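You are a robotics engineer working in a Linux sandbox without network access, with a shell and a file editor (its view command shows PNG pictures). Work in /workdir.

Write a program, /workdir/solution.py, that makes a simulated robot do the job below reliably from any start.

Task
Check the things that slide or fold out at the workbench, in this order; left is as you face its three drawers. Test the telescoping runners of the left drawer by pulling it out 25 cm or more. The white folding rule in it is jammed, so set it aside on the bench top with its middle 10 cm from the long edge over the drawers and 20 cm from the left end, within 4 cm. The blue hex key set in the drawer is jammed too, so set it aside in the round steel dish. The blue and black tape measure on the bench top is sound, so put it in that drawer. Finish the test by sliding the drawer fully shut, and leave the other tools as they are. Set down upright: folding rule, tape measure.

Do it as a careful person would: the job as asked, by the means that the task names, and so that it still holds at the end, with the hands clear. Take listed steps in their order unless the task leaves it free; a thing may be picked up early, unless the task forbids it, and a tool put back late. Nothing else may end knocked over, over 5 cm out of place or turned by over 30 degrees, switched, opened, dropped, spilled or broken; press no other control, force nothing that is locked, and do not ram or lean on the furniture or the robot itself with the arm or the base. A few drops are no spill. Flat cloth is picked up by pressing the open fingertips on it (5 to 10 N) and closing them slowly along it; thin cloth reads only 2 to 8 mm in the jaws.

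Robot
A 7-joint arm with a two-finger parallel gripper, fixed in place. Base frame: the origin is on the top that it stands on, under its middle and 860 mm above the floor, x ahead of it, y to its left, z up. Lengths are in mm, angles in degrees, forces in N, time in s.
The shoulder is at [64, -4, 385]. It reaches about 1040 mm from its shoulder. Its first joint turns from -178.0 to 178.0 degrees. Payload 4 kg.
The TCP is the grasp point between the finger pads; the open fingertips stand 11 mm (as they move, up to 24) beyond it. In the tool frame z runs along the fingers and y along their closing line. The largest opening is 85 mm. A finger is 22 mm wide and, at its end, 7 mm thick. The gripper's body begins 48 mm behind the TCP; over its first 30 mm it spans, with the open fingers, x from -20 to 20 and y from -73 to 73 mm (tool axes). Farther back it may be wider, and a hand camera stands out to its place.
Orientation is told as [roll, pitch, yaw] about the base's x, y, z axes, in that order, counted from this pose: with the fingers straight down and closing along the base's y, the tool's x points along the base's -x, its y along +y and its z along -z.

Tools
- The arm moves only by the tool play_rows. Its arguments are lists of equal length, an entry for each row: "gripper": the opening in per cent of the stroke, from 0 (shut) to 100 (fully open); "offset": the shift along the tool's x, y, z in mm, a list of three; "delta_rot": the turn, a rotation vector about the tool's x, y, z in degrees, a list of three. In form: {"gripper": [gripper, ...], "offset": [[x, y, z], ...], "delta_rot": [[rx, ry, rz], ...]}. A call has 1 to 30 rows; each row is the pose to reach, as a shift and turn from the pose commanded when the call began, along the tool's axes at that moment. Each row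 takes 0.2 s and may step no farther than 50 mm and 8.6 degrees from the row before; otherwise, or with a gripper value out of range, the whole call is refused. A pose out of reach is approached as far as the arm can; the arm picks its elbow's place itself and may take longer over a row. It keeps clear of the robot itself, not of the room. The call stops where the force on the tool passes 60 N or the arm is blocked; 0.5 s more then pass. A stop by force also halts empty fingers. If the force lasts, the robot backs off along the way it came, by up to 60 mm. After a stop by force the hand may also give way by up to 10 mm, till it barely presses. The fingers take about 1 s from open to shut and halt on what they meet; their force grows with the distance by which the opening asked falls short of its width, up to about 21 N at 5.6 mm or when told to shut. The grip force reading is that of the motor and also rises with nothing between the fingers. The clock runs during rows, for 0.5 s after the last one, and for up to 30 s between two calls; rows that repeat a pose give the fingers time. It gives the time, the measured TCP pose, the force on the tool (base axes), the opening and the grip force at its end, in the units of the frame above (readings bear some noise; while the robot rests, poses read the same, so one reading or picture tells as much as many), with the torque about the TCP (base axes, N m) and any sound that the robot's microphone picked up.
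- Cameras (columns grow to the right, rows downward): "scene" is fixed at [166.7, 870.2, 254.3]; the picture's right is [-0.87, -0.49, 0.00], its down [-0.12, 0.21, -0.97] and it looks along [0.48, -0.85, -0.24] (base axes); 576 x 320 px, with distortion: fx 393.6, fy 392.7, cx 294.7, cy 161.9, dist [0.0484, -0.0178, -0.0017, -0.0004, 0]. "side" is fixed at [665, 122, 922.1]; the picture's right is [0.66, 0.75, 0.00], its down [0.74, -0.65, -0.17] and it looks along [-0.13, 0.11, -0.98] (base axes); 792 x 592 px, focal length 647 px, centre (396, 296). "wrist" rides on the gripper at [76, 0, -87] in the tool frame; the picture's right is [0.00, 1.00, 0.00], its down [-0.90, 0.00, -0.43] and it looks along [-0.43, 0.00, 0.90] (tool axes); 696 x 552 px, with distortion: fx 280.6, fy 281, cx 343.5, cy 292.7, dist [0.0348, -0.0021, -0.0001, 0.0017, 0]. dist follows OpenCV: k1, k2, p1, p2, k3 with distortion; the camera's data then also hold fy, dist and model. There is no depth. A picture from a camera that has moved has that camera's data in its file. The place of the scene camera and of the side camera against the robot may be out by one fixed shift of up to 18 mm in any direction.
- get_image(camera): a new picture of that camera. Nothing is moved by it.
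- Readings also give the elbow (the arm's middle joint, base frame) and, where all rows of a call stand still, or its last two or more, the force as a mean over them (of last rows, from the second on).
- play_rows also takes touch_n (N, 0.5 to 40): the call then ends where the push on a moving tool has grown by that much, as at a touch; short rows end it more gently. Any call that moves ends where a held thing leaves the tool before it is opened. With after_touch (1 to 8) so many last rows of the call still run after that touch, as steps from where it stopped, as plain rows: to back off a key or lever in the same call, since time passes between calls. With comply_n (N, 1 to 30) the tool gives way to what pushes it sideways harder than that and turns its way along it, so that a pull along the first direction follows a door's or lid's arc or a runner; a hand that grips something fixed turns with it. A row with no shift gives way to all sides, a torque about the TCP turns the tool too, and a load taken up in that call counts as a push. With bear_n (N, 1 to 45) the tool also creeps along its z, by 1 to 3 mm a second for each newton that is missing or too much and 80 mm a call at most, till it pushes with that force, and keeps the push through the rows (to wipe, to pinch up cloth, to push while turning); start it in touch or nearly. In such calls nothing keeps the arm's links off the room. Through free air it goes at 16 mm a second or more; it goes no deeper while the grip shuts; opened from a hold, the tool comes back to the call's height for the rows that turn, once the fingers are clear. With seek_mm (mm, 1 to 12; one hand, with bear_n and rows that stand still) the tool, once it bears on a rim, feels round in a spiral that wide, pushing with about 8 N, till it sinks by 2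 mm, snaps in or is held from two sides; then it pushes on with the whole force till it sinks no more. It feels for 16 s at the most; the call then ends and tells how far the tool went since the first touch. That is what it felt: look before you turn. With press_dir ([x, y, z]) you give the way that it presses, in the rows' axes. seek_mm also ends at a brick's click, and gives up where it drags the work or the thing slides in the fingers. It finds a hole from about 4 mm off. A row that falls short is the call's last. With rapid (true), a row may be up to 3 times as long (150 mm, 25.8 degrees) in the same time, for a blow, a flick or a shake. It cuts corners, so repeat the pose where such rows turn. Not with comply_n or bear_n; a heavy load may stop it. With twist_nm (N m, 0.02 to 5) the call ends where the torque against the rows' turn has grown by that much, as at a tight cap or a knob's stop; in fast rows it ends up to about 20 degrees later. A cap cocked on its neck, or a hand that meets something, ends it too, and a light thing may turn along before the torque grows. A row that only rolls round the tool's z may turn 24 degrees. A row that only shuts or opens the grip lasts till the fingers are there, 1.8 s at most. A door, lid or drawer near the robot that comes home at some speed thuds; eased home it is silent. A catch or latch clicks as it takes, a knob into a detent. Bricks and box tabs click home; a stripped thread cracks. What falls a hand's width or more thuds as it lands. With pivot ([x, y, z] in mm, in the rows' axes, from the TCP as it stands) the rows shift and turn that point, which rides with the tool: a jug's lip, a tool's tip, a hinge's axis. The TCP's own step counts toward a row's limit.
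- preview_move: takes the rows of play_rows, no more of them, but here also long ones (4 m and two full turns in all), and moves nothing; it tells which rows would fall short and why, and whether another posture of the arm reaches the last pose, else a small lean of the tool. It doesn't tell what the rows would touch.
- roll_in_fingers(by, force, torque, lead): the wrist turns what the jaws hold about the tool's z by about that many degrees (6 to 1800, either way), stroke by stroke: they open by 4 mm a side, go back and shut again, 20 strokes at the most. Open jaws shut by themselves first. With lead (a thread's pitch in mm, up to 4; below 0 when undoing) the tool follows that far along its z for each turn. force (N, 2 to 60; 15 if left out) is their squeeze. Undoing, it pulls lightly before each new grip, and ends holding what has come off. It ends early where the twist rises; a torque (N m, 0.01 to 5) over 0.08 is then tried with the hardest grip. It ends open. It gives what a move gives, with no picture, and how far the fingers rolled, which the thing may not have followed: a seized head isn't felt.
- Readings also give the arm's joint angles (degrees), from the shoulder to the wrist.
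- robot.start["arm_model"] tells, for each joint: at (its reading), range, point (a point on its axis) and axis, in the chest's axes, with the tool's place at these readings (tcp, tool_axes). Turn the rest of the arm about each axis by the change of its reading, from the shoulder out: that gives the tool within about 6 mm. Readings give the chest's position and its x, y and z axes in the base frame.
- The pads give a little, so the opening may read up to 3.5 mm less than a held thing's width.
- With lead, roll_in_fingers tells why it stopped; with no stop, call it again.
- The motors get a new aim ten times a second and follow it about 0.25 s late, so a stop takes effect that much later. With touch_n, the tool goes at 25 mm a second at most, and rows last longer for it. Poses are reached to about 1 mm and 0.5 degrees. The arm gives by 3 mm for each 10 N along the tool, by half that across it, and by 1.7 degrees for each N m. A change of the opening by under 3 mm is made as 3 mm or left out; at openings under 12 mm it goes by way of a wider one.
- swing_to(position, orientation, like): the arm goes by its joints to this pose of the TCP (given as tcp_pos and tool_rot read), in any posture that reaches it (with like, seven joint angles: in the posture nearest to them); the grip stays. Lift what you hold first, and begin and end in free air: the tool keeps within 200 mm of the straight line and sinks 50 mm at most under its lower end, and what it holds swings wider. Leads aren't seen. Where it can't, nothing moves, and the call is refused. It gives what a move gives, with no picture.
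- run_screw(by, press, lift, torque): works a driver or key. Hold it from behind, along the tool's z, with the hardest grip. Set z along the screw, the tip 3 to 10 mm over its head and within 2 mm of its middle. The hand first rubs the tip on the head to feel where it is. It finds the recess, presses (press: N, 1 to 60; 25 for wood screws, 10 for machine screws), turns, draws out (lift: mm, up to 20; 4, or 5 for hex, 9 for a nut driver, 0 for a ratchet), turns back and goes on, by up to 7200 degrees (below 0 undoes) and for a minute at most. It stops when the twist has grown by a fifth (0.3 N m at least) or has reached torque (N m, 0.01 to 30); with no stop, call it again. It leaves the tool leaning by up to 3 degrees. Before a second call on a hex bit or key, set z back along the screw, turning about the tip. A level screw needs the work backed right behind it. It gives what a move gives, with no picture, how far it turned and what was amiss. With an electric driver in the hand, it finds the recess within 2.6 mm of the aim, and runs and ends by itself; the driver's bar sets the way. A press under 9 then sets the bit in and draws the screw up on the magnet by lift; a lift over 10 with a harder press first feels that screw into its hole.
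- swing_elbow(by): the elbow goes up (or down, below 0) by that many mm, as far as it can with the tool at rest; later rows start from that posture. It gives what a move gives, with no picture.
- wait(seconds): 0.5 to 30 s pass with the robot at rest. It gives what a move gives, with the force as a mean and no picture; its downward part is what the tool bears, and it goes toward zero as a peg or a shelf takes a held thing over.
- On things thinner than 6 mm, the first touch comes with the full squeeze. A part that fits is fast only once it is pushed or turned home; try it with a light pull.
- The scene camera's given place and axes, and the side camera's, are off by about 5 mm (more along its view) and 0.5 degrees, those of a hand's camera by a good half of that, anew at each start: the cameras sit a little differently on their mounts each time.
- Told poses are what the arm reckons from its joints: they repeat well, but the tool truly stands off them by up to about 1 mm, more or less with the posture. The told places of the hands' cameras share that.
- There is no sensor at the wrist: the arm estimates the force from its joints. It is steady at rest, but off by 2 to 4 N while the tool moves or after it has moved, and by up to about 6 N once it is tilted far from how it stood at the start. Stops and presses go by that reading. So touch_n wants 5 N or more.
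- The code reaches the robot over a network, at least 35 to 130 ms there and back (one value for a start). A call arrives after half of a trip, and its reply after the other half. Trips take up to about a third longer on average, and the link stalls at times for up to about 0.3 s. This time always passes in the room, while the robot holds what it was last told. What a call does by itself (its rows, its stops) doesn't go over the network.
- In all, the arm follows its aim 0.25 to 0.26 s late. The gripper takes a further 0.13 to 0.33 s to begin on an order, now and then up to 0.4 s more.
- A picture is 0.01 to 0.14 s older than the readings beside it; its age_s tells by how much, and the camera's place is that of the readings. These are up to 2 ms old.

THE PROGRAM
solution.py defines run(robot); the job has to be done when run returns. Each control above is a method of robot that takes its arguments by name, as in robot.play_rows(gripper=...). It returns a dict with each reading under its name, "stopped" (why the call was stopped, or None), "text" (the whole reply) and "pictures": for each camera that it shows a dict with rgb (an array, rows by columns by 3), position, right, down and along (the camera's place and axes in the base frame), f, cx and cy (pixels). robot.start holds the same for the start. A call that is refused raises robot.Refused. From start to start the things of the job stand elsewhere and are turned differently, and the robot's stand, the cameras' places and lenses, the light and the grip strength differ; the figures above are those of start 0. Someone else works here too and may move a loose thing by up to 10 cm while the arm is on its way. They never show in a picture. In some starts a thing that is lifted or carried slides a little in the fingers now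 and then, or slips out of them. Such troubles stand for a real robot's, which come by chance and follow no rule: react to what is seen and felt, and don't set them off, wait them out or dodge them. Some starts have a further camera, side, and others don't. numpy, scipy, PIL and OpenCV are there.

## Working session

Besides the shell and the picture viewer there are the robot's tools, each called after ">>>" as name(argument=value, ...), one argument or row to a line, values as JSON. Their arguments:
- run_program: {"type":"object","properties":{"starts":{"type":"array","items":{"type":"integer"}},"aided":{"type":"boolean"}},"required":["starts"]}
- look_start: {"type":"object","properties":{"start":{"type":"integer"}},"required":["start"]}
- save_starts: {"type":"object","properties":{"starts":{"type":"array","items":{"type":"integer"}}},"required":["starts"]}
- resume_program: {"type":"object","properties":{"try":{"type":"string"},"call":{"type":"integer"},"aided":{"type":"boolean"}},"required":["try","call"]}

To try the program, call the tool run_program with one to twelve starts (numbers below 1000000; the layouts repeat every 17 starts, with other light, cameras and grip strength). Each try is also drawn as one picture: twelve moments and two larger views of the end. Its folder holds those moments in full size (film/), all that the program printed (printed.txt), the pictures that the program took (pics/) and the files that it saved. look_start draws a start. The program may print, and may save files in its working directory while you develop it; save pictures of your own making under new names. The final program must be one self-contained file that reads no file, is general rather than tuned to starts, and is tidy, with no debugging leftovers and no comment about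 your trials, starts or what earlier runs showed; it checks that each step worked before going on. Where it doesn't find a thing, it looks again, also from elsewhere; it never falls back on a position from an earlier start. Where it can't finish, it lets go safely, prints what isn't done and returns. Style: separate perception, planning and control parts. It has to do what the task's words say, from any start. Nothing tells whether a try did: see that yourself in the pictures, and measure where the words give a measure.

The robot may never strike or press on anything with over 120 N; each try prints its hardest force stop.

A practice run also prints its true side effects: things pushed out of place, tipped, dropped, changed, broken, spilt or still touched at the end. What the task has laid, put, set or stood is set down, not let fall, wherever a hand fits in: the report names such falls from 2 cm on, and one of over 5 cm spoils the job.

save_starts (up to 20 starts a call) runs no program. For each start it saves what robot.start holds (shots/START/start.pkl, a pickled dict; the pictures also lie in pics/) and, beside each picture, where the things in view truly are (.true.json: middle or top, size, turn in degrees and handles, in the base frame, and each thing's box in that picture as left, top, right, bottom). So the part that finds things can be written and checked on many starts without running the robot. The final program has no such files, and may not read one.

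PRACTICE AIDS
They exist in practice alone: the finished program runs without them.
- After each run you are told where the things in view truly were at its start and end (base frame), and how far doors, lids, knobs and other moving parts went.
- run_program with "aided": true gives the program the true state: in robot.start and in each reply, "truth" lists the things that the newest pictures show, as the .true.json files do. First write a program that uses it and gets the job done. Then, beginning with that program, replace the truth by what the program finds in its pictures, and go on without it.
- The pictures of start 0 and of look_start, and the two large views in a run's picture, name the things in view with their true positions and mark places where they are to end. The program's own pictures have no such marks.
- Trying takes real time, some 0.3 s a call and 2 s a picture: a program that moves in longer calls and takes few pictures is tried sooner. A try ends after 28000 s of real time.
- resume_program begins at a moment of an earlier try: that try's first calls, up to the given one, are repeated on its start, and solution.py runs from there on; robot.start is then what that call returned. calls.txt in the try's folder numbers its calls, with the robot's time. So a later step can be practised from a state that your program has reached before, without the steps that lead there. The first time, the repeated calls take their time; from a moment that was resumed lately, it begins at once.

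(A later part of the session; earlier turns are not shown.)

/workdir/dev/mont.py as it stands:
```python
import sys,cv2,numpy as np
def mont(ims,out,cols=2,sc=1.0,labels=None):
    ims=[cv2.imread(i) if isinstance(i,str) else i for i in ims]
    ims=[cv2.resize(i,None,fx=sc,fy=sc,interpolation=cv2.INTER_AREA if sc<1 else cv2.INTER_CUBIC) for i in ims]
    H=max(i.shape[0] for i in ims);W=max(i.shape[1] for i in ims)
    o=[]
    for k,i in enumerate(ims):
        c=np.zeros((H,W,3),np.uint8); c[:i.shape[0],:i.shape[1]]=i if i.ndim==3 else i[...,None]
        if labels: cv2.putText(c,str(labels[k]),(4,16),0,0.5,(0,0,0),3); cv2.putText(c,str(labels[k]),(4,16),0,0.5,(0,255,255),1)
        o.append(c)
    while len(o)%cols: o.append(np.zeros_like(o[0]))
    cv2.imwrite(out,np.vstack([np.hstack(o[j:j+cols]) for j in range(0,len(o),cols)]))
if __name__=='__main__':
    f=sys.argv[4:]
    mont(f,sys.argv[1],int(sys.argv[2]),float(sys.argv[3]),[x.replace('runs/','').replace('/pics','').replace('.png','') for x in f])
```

View /workdir/view/a.png

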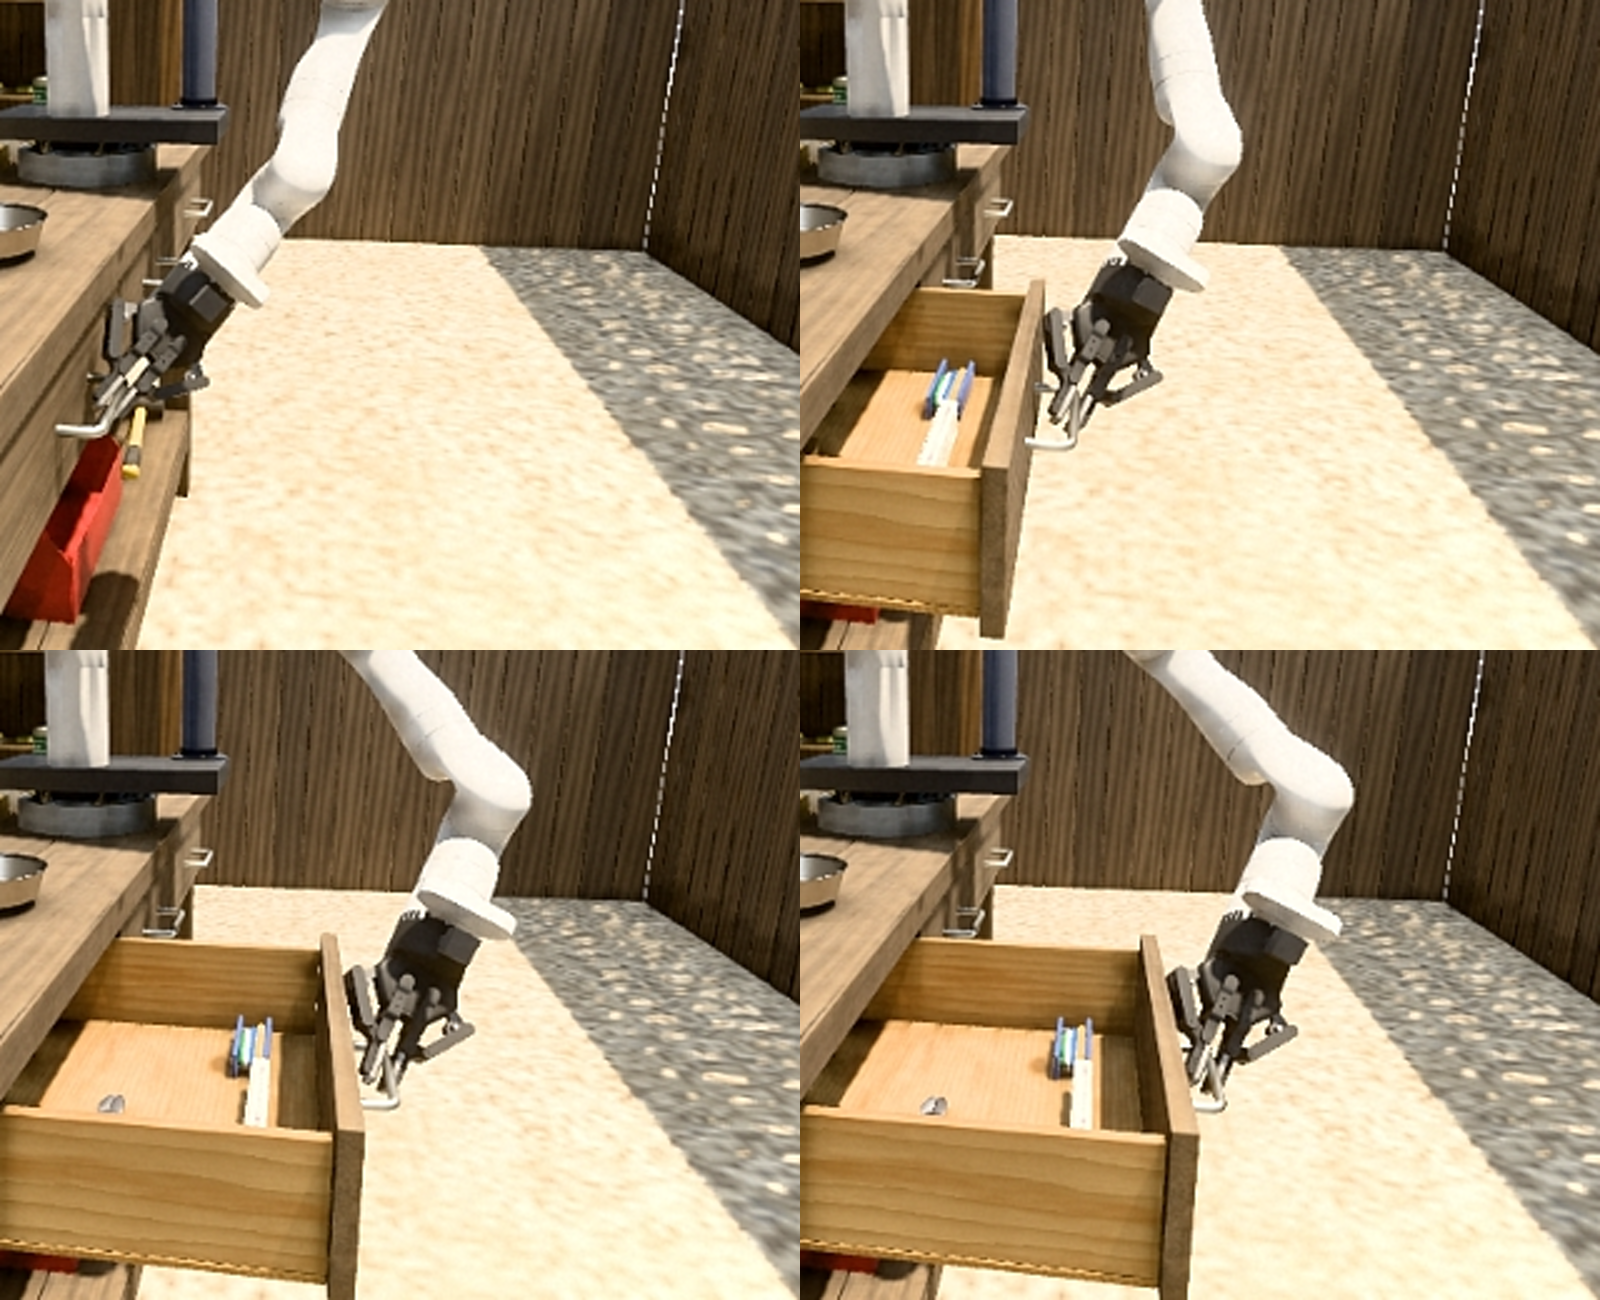

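```bash
cd /workdir; python3 -c "
import sys,glob; sys.path.insert(0,'dev')
from mont import *
f=[sorted(glob.glob(f'runs/004_start{i}/pics/*wrist.png')) for i in range(1,9)]
mont([x[-1] for x in f],'view/a.png',4,0.7,list(range(1,9)))
mont([x[k] for k in (1,2) for x in f],'view/b.png',4,0.65,list(range(1,9))*2)"
```

```text
(no output)
```

View /workdir/view/a.png

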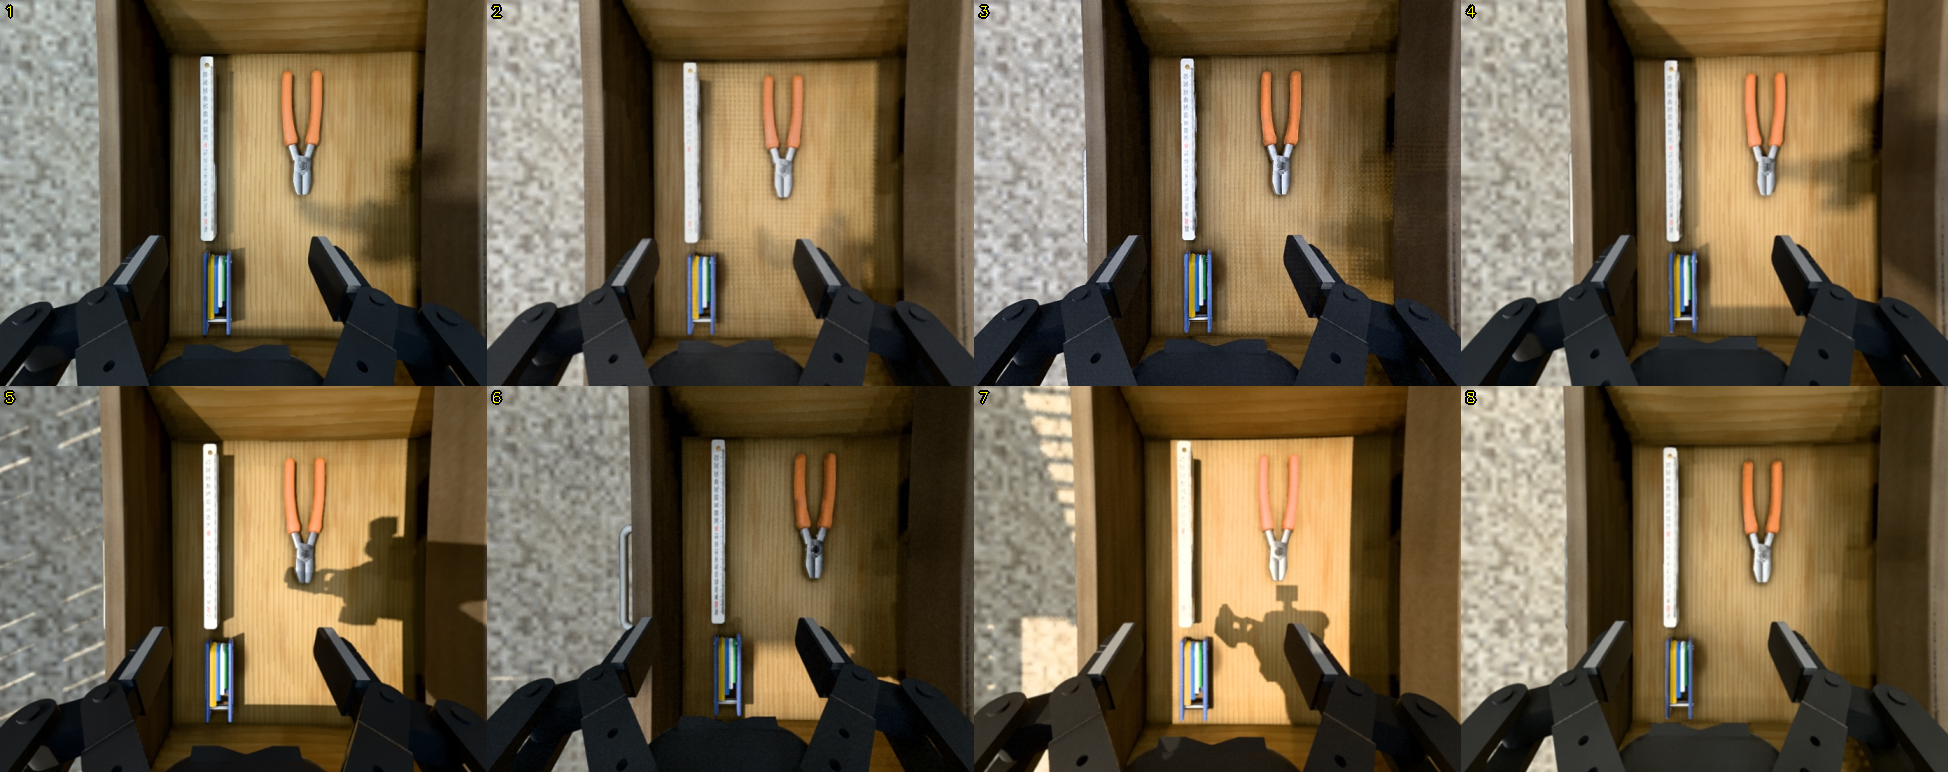

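View /workdir/view/b.png

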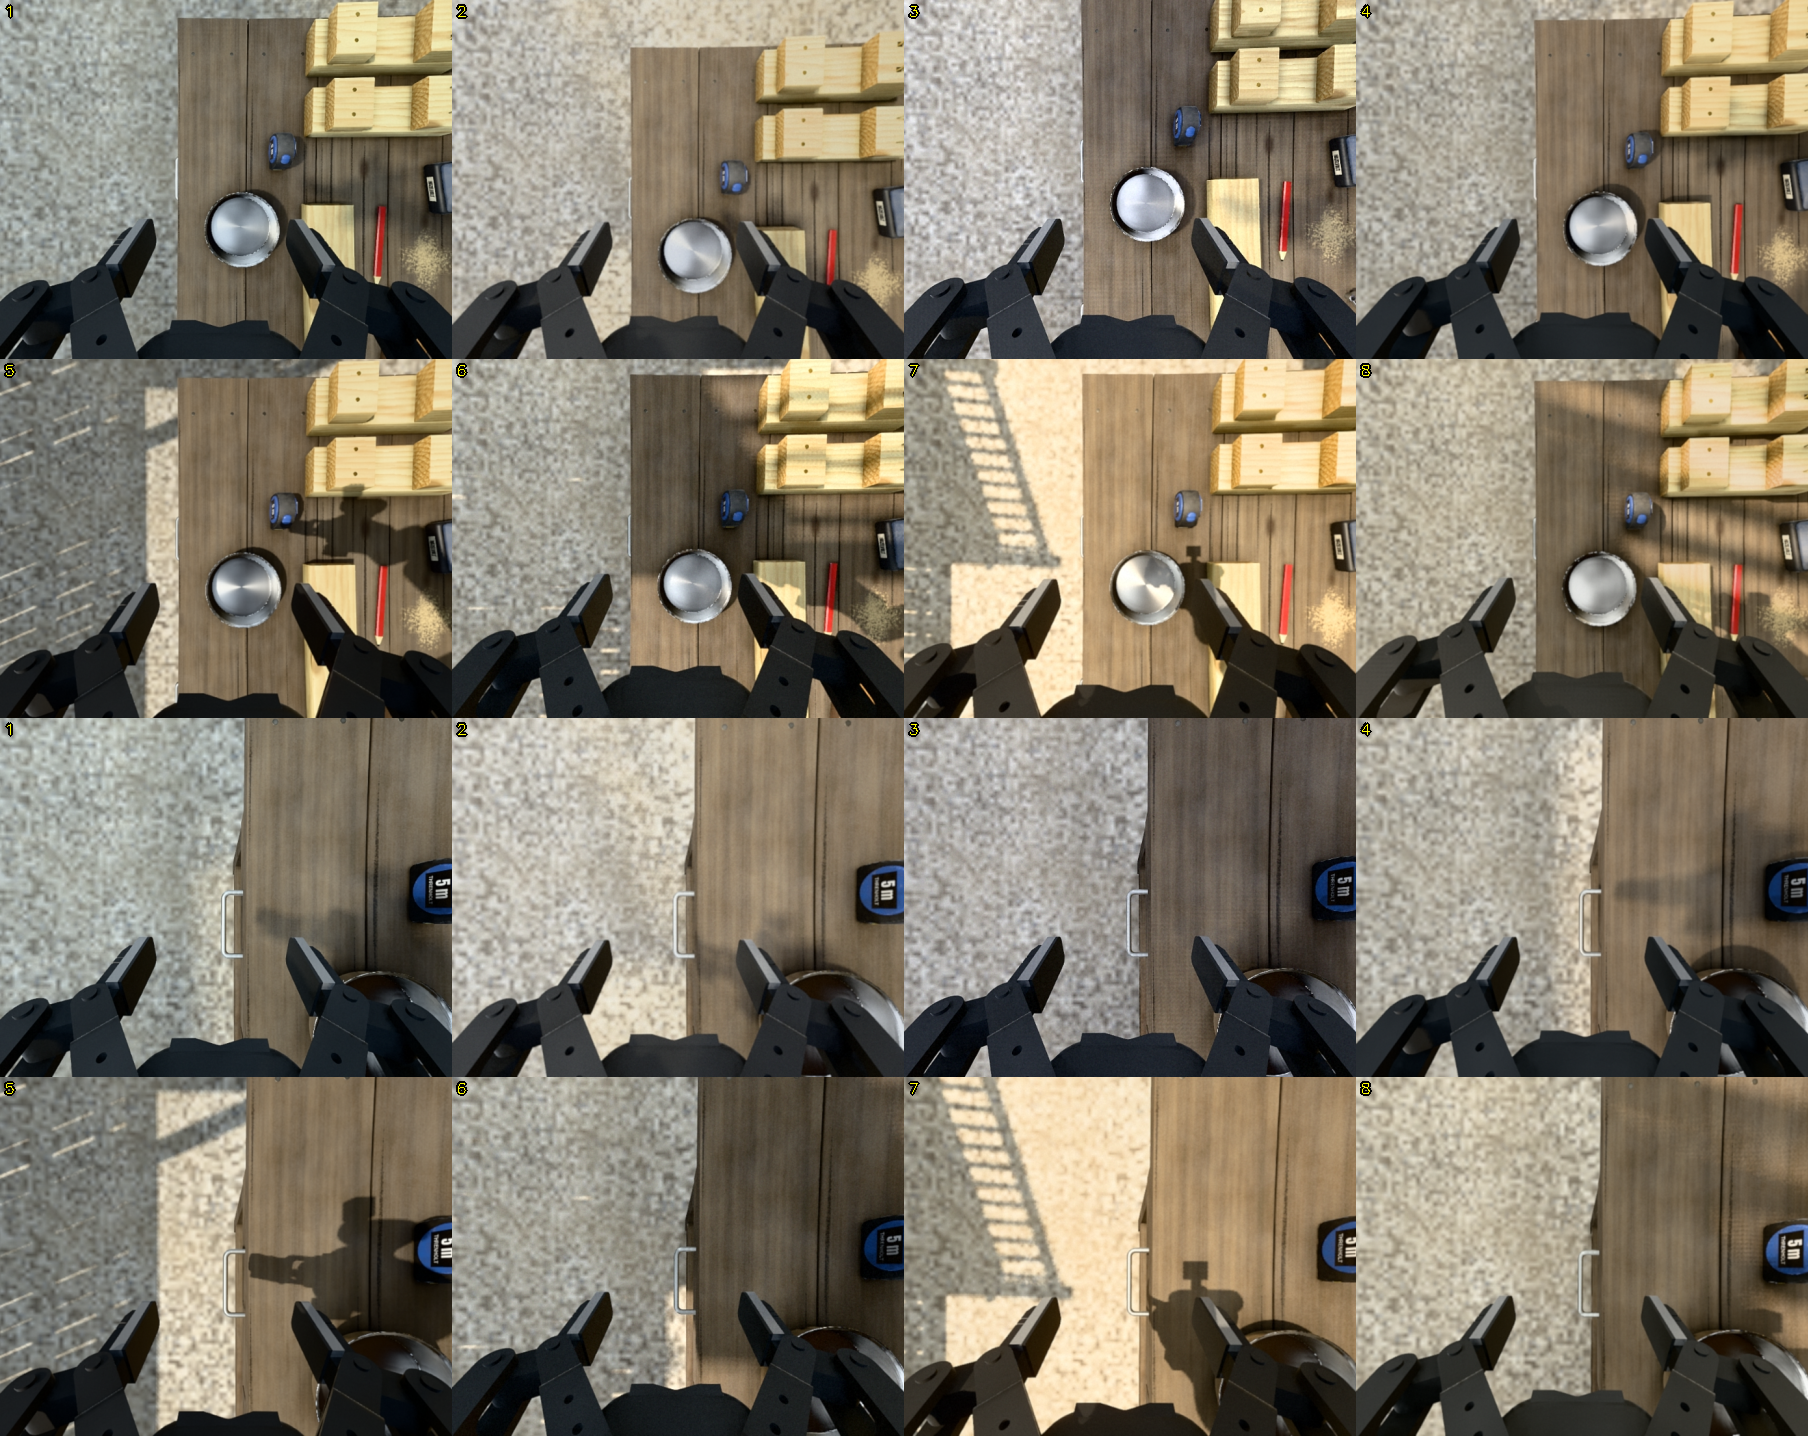

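```bash
cd /workdir; cat > dev/aided.py <<'EOF'
import numpy as np, cv2, json
from scipy.spatial.transform import Rotation as Rot
R0=np.diag([-1.,1,-1])
def rot_of(rpy): return Rot.from_euler('xyz',rpy,degrees=True).as_matrix()@R0
def rpy_of(R): return Rot.from_matrix(R@R0).as_euler('xyz',degrees=True)
def Rx(a): return Rot.from_euler('x',a,degrees=True).as_matrix()
def Ry(a): return Rot.from_euler('y',a,degrees=True).as_matrix()
def Rz(a): return Rot.from_euler('z',a,degrees=True).as_matrix()
def hp(r,p,yaw=0): return Rz(yaw)@Rx(-r)@Ry(-p)@Rz(180)@R0
UP=np.array([0,0,1.])
class Lost(Exception): pass
class Arm:
    def __init__(s,robot):
        s.r=robot; s.last=robot.start; s.g=100; s.n=0; s.known={}; s.log=[]; s.held=None; s.note(robot.start)
    @property
    def p(s): return np.array(s.last['tcp_pos'],float)
    @property
    def R(s): return rot_of(s.last['tool_rot'])
    def note(s,r,tag=''):
        for t in r.get('truth',[]):
            k=s.known.get(t['name'])
            if k and 'centre' in t and 'size' in t and t['name']!=s.held:
                d=np.array(t['centre'])-k['centre']
                if t['centre'][2]<-60 and s.known.get('_dr') is not None:
                    now=[x for x in r['truth'] if x['name']=='left bench drawer']
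                    if now: d[1]-=now[0]['now']-k.get('_now',0)
                if np.linalg.norm(d)>6 or abs((t['yaw']-k['yaw']+180)%360-180)>6 or abs(t['tilt']-k['tilt'])>8:
                    print('MOVED',t['name'],k['centre'],k['yaw'],k['tilt'],'->',t['centre'],t['yaw'],t['tilt'],'tcp',s.last['tcp_pos'],'t',s.last['time_s'],tag)
            now=[x for x in r['truth'] if x['name']=='left bench drawer']
            t=dict(t); t['_now']=now[0]['now'] if now else 0
            s.known[t['name']]=t; s.known['_dr']=1
    def play(s,tag='',**kw):
        s.last=l=s.r.play_rows(**kw); s.note(l,tag)
        h=s.known.get(s.held)
        rel=(np.round(s.R.T@(np.array(h['centre'])-s.p)).tolist(),h['yaw'],h['tilt']) if h else ''
        s.log.append(f"{l['time_s']} {tag} {l['tcp_pos']} {l['tool_rot']} F{l['ft_force']} op {l['opening']} {l['grasp_force']} q{l['joint angles']} {l['stopped']} {rel} {l.get('sound','')}")
        if l['stopped'] and 'left the tool' in l['stopped']:
            print('SLIP',s.held,l['text'].replace('\n','; '),h); 
            if s.held: raise Lost()
        return l
    def move(s,p,R=None,step=40,turn=7,g=None,tag='',**kw):
        if R is None: R=s.R
        if g is not None: s.g=g
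        while True:
            d=s.R.T@(np.array(p,float)-s.p); w=Rot.from_matrix(s.R.T@R).as_rotvec(degrees=True)
            n=int(max(1,np.ceil(np.linalg.norm(d)/step),np.ceil(np.linalg.norm(w)/turn)))
            m=min(n,30); t=np.arange(1,m+1)/n
            s.play(tag,gripper=[s.g]*m,offset=np.outer(t,d).tolist(),delta_rot=np.outer(t,w).tolist(),**kw)
            if m==n or s.last['stopped']: return s.last
    def grip(s,mm,n=1):
        s.g=min(100,mm/.85)
        s.play('grip',gripper=[s.g]*n,offset=[[0,0,0]]*n,delta_rot=[[0,0,0]]*n)
    def pic(s,tag):
        r=s.r.get_image(camera='wrist'); s.n+=1; s.note(r,'pic')
        c=r['pictures']['wrist']
        cv2.imwrite(f'v{s.n:02d}_{tag}.png',c['rgb'][:,:,::-1])
        d={k:(v.tolist() if hasattr(v,'tolist') else v) for k,v in c.items() if k!='rgb'}
        d.update(truth=r['truth'],tcp=s.last['tcp_pos'],rot=s.last['tool_rot'],opening=s.last['opening'])
        json.dump(d,open(f'v{s.n:02d}_{tag}.json','w'))
def pick(a,name,tag,roll,pitch,opening,zgrip,top):
    for k in range(4):
        t=a.known[name]; c=np.array(t['centre']); yaw=(t['yaw']+90)%180-90
        if t['tilt']>20: print('TIPPED',t); return None
        R=hp(roll,pitch,yaw); p=np.array([c[0],c[1],t['foot_top_z'][0]+zgrip])
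        q=p-R[:,2]*top
        a.move([a.p[0],a.p[1],max(a.p[2],q[2])]); a.move([q[0],q[1],max(a.p[2],q[2])],R,g=100); a.move(q,R,tag='above'); a.pic(tag+'_above')
        if np.linalg.norm(np.array(a.known[name]['centre'])-c)>4: continue
        a.move(p-R[:,2]*55,R,g=opening/.85,step=25,tag='pre'); a.pic(tag+'_pre')
        if np.linalg.norm(np.array(a.known[name]['centre'])-c)>4: continue
        a.move(p,R,step=10,touch_n=8,tag='down')
        if np.linalg.norm(np.array(a.known[name]['centre'])-c)>4: a.move(q,R); continue
        a.held=name; a.grip(0); return yaw
def carry(a,name,tag,args,goal,zgrip,pitch,zcarry,opening):
    for k in range(4):
        try:
            if pick(a,name,tag,*args) is None: return
            g=goal()
            a.move([a.p[0],a.p[1],zcarry],step=25,tag='lift'); a.pic(tag+'_held')
            g=goal(); R=hp(0,pitch)
            a.move([g[0],g[1],zcarry],R,step=25,tag='carry')
            g=goal()
            a.move([g[0],g[1],g[2]+zgrip+20],R,step=20,tag='lower')
            a.move([g[0],g[1],g[2]+zgrip-10],R,step=2,touch_n=6,tag='set')
            a.held=None; a.grip(opening)
            a.move(a.p-a.R[:,2]*50,step=15); a.move([a.p[0],a.p[1],max(a.p[2],100)],g=100); a.pic(tag+'_placed'); print('placed',{k:v for k,v in a.known[name].items() if k!='box'}); return
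        except Lost:
            a.held=None; a.grip(85); a.move([a.p[0],a.p[1],max(a.p[2],130)]); a.pic(tag+'_lost'); print('after slip',a.known[name])
def handle(a,h,y,r):
    R=hp(r,45); g=h+[-28,y,0]; return g-R[:,2]*3,R
def by_handle(a,h,y0,y1,r0,r1):
    p,R=handle(a,h,y0,r0)
    a.move(p-R[:,2]*90,R,g=40); a.move(p-R[:,2]*35,R)
    a.move(p,R,step=10,touch_n=10,tag='onto handle'); a.grip(0)
    if y1>0: a.move(*handle(a,h,y1,r1),step=15,tag='pull')
    else:
        a.move(*handle(a,h,12,r1),step=15,tag='push'); a.move(*handle(a,h,-8,r1),step=2,touch_n=12,tag='home')
    a.grip(34); a.move(a.p-a.R[:,2]*80,step=20); a.move(a.p+[0,0,70])
def by_front(a,h,y0,y1):
    R=hp(0,15); p=h+[-110,y0-50,58]
    a.move([a.p[0],a.p[1],max(a.p[2],40)]); a.move([p[0]-20,p[1],40],R,g=65); a.move(p-R[:,2]*40,R); a.pic('front'); a.move(p,R,step=10,touch_n=10,tag='onto front'); a.grip(0)
    a.move(p+[0,y1-y0,0],R,step=15,tag='slide'); a.grip(50); a.move(a.p+[0,0,90],step=25)
    print('front',a.known['left bench drawer']['now'],'for',y1)
def run(robot):
    a=Arm(robot)
    try: job(a,robot)
    finally: open('log.txt','w').write('\n'.join(a.log))
def job(a,robot):
    h=np.array(a.known['left bench drawer']['handles'][0])
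    a.move([a.p[0],a.p[1],300])
    a.last=robot.swing_to(position=[540,60,320],orientation=rpy_of(hp(0,25)).tolist(),like=[10,20,0,90,0,50,0]); a.pic('survey')
    a.move([700,-10,300],hp(0,30)); a.pic('survey')
    a.move([h[0]-40,290,120],hp(20,30))
    a.move([h[0]-90,270,-10],hp(40,40)); a.pic('handle')
    a.move([h[0]-110,280,-70],hp(70,45)); a.pic('handle')
    by_handle(a,h,0,170,47,40)
    by_front(a,h,170,300)
    def over():
        a.move([a.p[0],a.p[1],max(a.p[2],100)]); a.move([h[0]-60,290,100],hp(0,20),g=100); a.pic('drawer')
    over()
    carry(a,'folding rule','rule',(-10,20,45,34,150),lambda:np.array([h[0]+140,40,0]),34,20,70,45)
    over()
    carry(a,'hex key set','hex',(-8,5,62,28,150),lambda:np.array(a.known['steel parts dish']['centre'])*[1,1,0]+[0,0,3],28,5,100,52)
    over()
    a.move([h[0]-20,20,200],hp(0,20)); a.pic('bench')
    carry(a,'tape measure','tape',(0,15,65,42,140),lambda:np.array([h[0]-90,290,-161]),42,15,110,55)
    by_front(a,h,a.known['left bench drawer']['now'],130)
    by_handle(a,h,130,0,40,47)
    a.move([h[0]-40,290,120],hp(20,30))
    a.move([h[0]-20,60,250],hp(0,25),g=100); a.pic('end')
EOF
cp dev/aided.py solution.py
```

```text
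(no output)
```

>>> run_program(
  starts=[3],
  aided=true,
)

```text
start 3: the program ran to its end; ended at 185 s after 122 calls; force stops 0; side effects: none; picture: runs/006_start3/film.png
truly, at the start (base frame, mm): left bench drawer middle [680.0, -66.0, -130.0], slid to 0.0 (shut 0.0, open 330.0); steel parts dish middle [570.0, 0.0, 21.0], turned 180.0 degrees; tape measure middle [730.0, -80.0, 33.0], turned 180.0 degrees; marking pencil middle [531.0, -300.0, 4.0], turned 176.0 degrees; perch foot with nails middle [810.0, -280.0, 34.0], turned -90.0 degrees; drill direction switch middle [667.0, -424.0, 140.0], slid to 0.0 (shut 0.0, open 8.0); right nail middle [788.0, -362.0, 82.0], slid to 0.0 (shut 0.0, open 24.0); drill chuck middle [569.0, -442.0, 165.0], turned to 0.0 degrees (shut 0.0, open 360.0); cordless drill middle [654.0, -430.0, 96.0], turned -172.0 degrees; left nail middle [832.0, -362.0, 82.0], slid to 0.0 (shut 0.0, open 24.0); short perch rail middle [310.0, -185.0, 19.0], turned -179.0 degrees; perch foot with screws middle [940.0, -280.0, 34.0], turned -90.0 degrees; right screw middle [918.0, -362.0, 83.0], slid to 0.0 (shut 0.0, open 28.0); sanding block middle [320.0, -335.0, 15.0], turned 174.0 degrees; wing nut middle [370.0, -430.0, 10.0], turned 180.0 degrees
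truly, at the end (base frame, mm): left bench drawer middle [680.0, -66.0, -130.0], slid to 0.0 (shut 0.0, open 330.0); folding rule middle [820.0, 39.0, 17.0], turned 180.0 degrees; hex key set middle [571.0, 0.0, 28.0], turned -180.0 degrees; steel parts dish middle [570.0, 0.0, 21.0], turned 180.0 degrees; tape measure middle [591.0, -3.0, -128.0], turned -180.0 degrees; perch foot with nails middle [810.0, -280.0, 34.0], turned -90.0 degrees
truly, parts that move: left bench drawer slides from 0 (shut) to 330 (open) mm: 0 at the start, 0 to 292.6 on the way, 0 at the end; drill direction switch slides from 0 (shut) to 8 (open) mm: 0 at the start, 0 to 0 on the way, 0 at the end; right nail slides from 0 (shut) to 24 (open) mm: 0 at the start, 0 to 0 on the way, 0 at the end; drill chuck turns from 0 (shut) to 360 (open) degrees: 0 at the start, 0 to 0 on the way, 0 at the end; left nail slides from 0 (shut) to 24 (open) mm: 0 at the start, 0 to 0 on the way, 0 at the end; right screw slides from 0 (shut) to 28 (open) mm: 0 at the start, 0 to 0 on the way, 0 at the end; middle bench drawer slides from 0 (shut) to 330 (open) mm: 0 at the start, 0 to 0 on the way, 0 at the end
front 292.6 for 300
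placed {'name': 'folding rule', 'centre': [820.0, 39.0, 17.0], 'size': [235.0, 17.0, 34.0], 'yaw': 180.0, 'tilt': 0, 'foot_top_z': [0.0, 34.0], '_now': 292.6}
SLIP hex key set time_s: 88.5; tcp_pos: [550.2, 326.4, 100.4]; tool_rot: [-8.1, 5.0, 179.6]; ft_force: [1.9, -0.5, 0.6]; moment: [-0.05, 0.39, 0.05]; opening: 0.8; grasp_force: 0.8; joint angles: [24.2, 53.5, -12.4, 85.5, 10.1, 33.5, -39.0]; elbow: [370.0, 132.9, 636.0]; joints allow a turn about the tool's z of: [190.0, -250.0]; chest position: [-0.1, 0.1, 384.8]; chest axes: [[1.0, 0.0, 0.0], [0.0, 1.0, 0.0], [0.0, 0.0, 1.0]]; heard: thud; stopped in row 10: the held thing left the tool; the commanded pose is now the measured one {'name': 'hex key set', 'centre': [549.0, 346.0, -147.0], 'size': [105.0, 36.0, 28.0], 'yaw': -179.0, 'tilt': 0, 'foot_top_z': [-161.0, -133.0], '_now': 292.6}
after slip {'name': 'hex key set', 'centre': [549.0, 346.0, -147.0], 'size': [105.0, 36.0, 28.0], 'yaw': -179.0, 'tilt': 0, 'foot_top_z': [-161.0, -133.0], '_now': 292.6}
placed {'name': 'hex key set', 'centre': [571.0, 0.0, 28.0], 'size': [105.0, 36.0, 28.0], 'yaw': -180.0, 'tilt': 0, 'foot_top_z': [14.0, 42.0], '_now': 292.6}
placed {'name': 'tape measure', 'centre': [591.0, 290.0, -128.0], 'size': [72.0, 32.0, 67.0], 'yaw': -180.0, 'tilt': 1, 'foot_top_z': [-161.0, -94.0], '_now': 292.6}
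front 128.9 for 130
```

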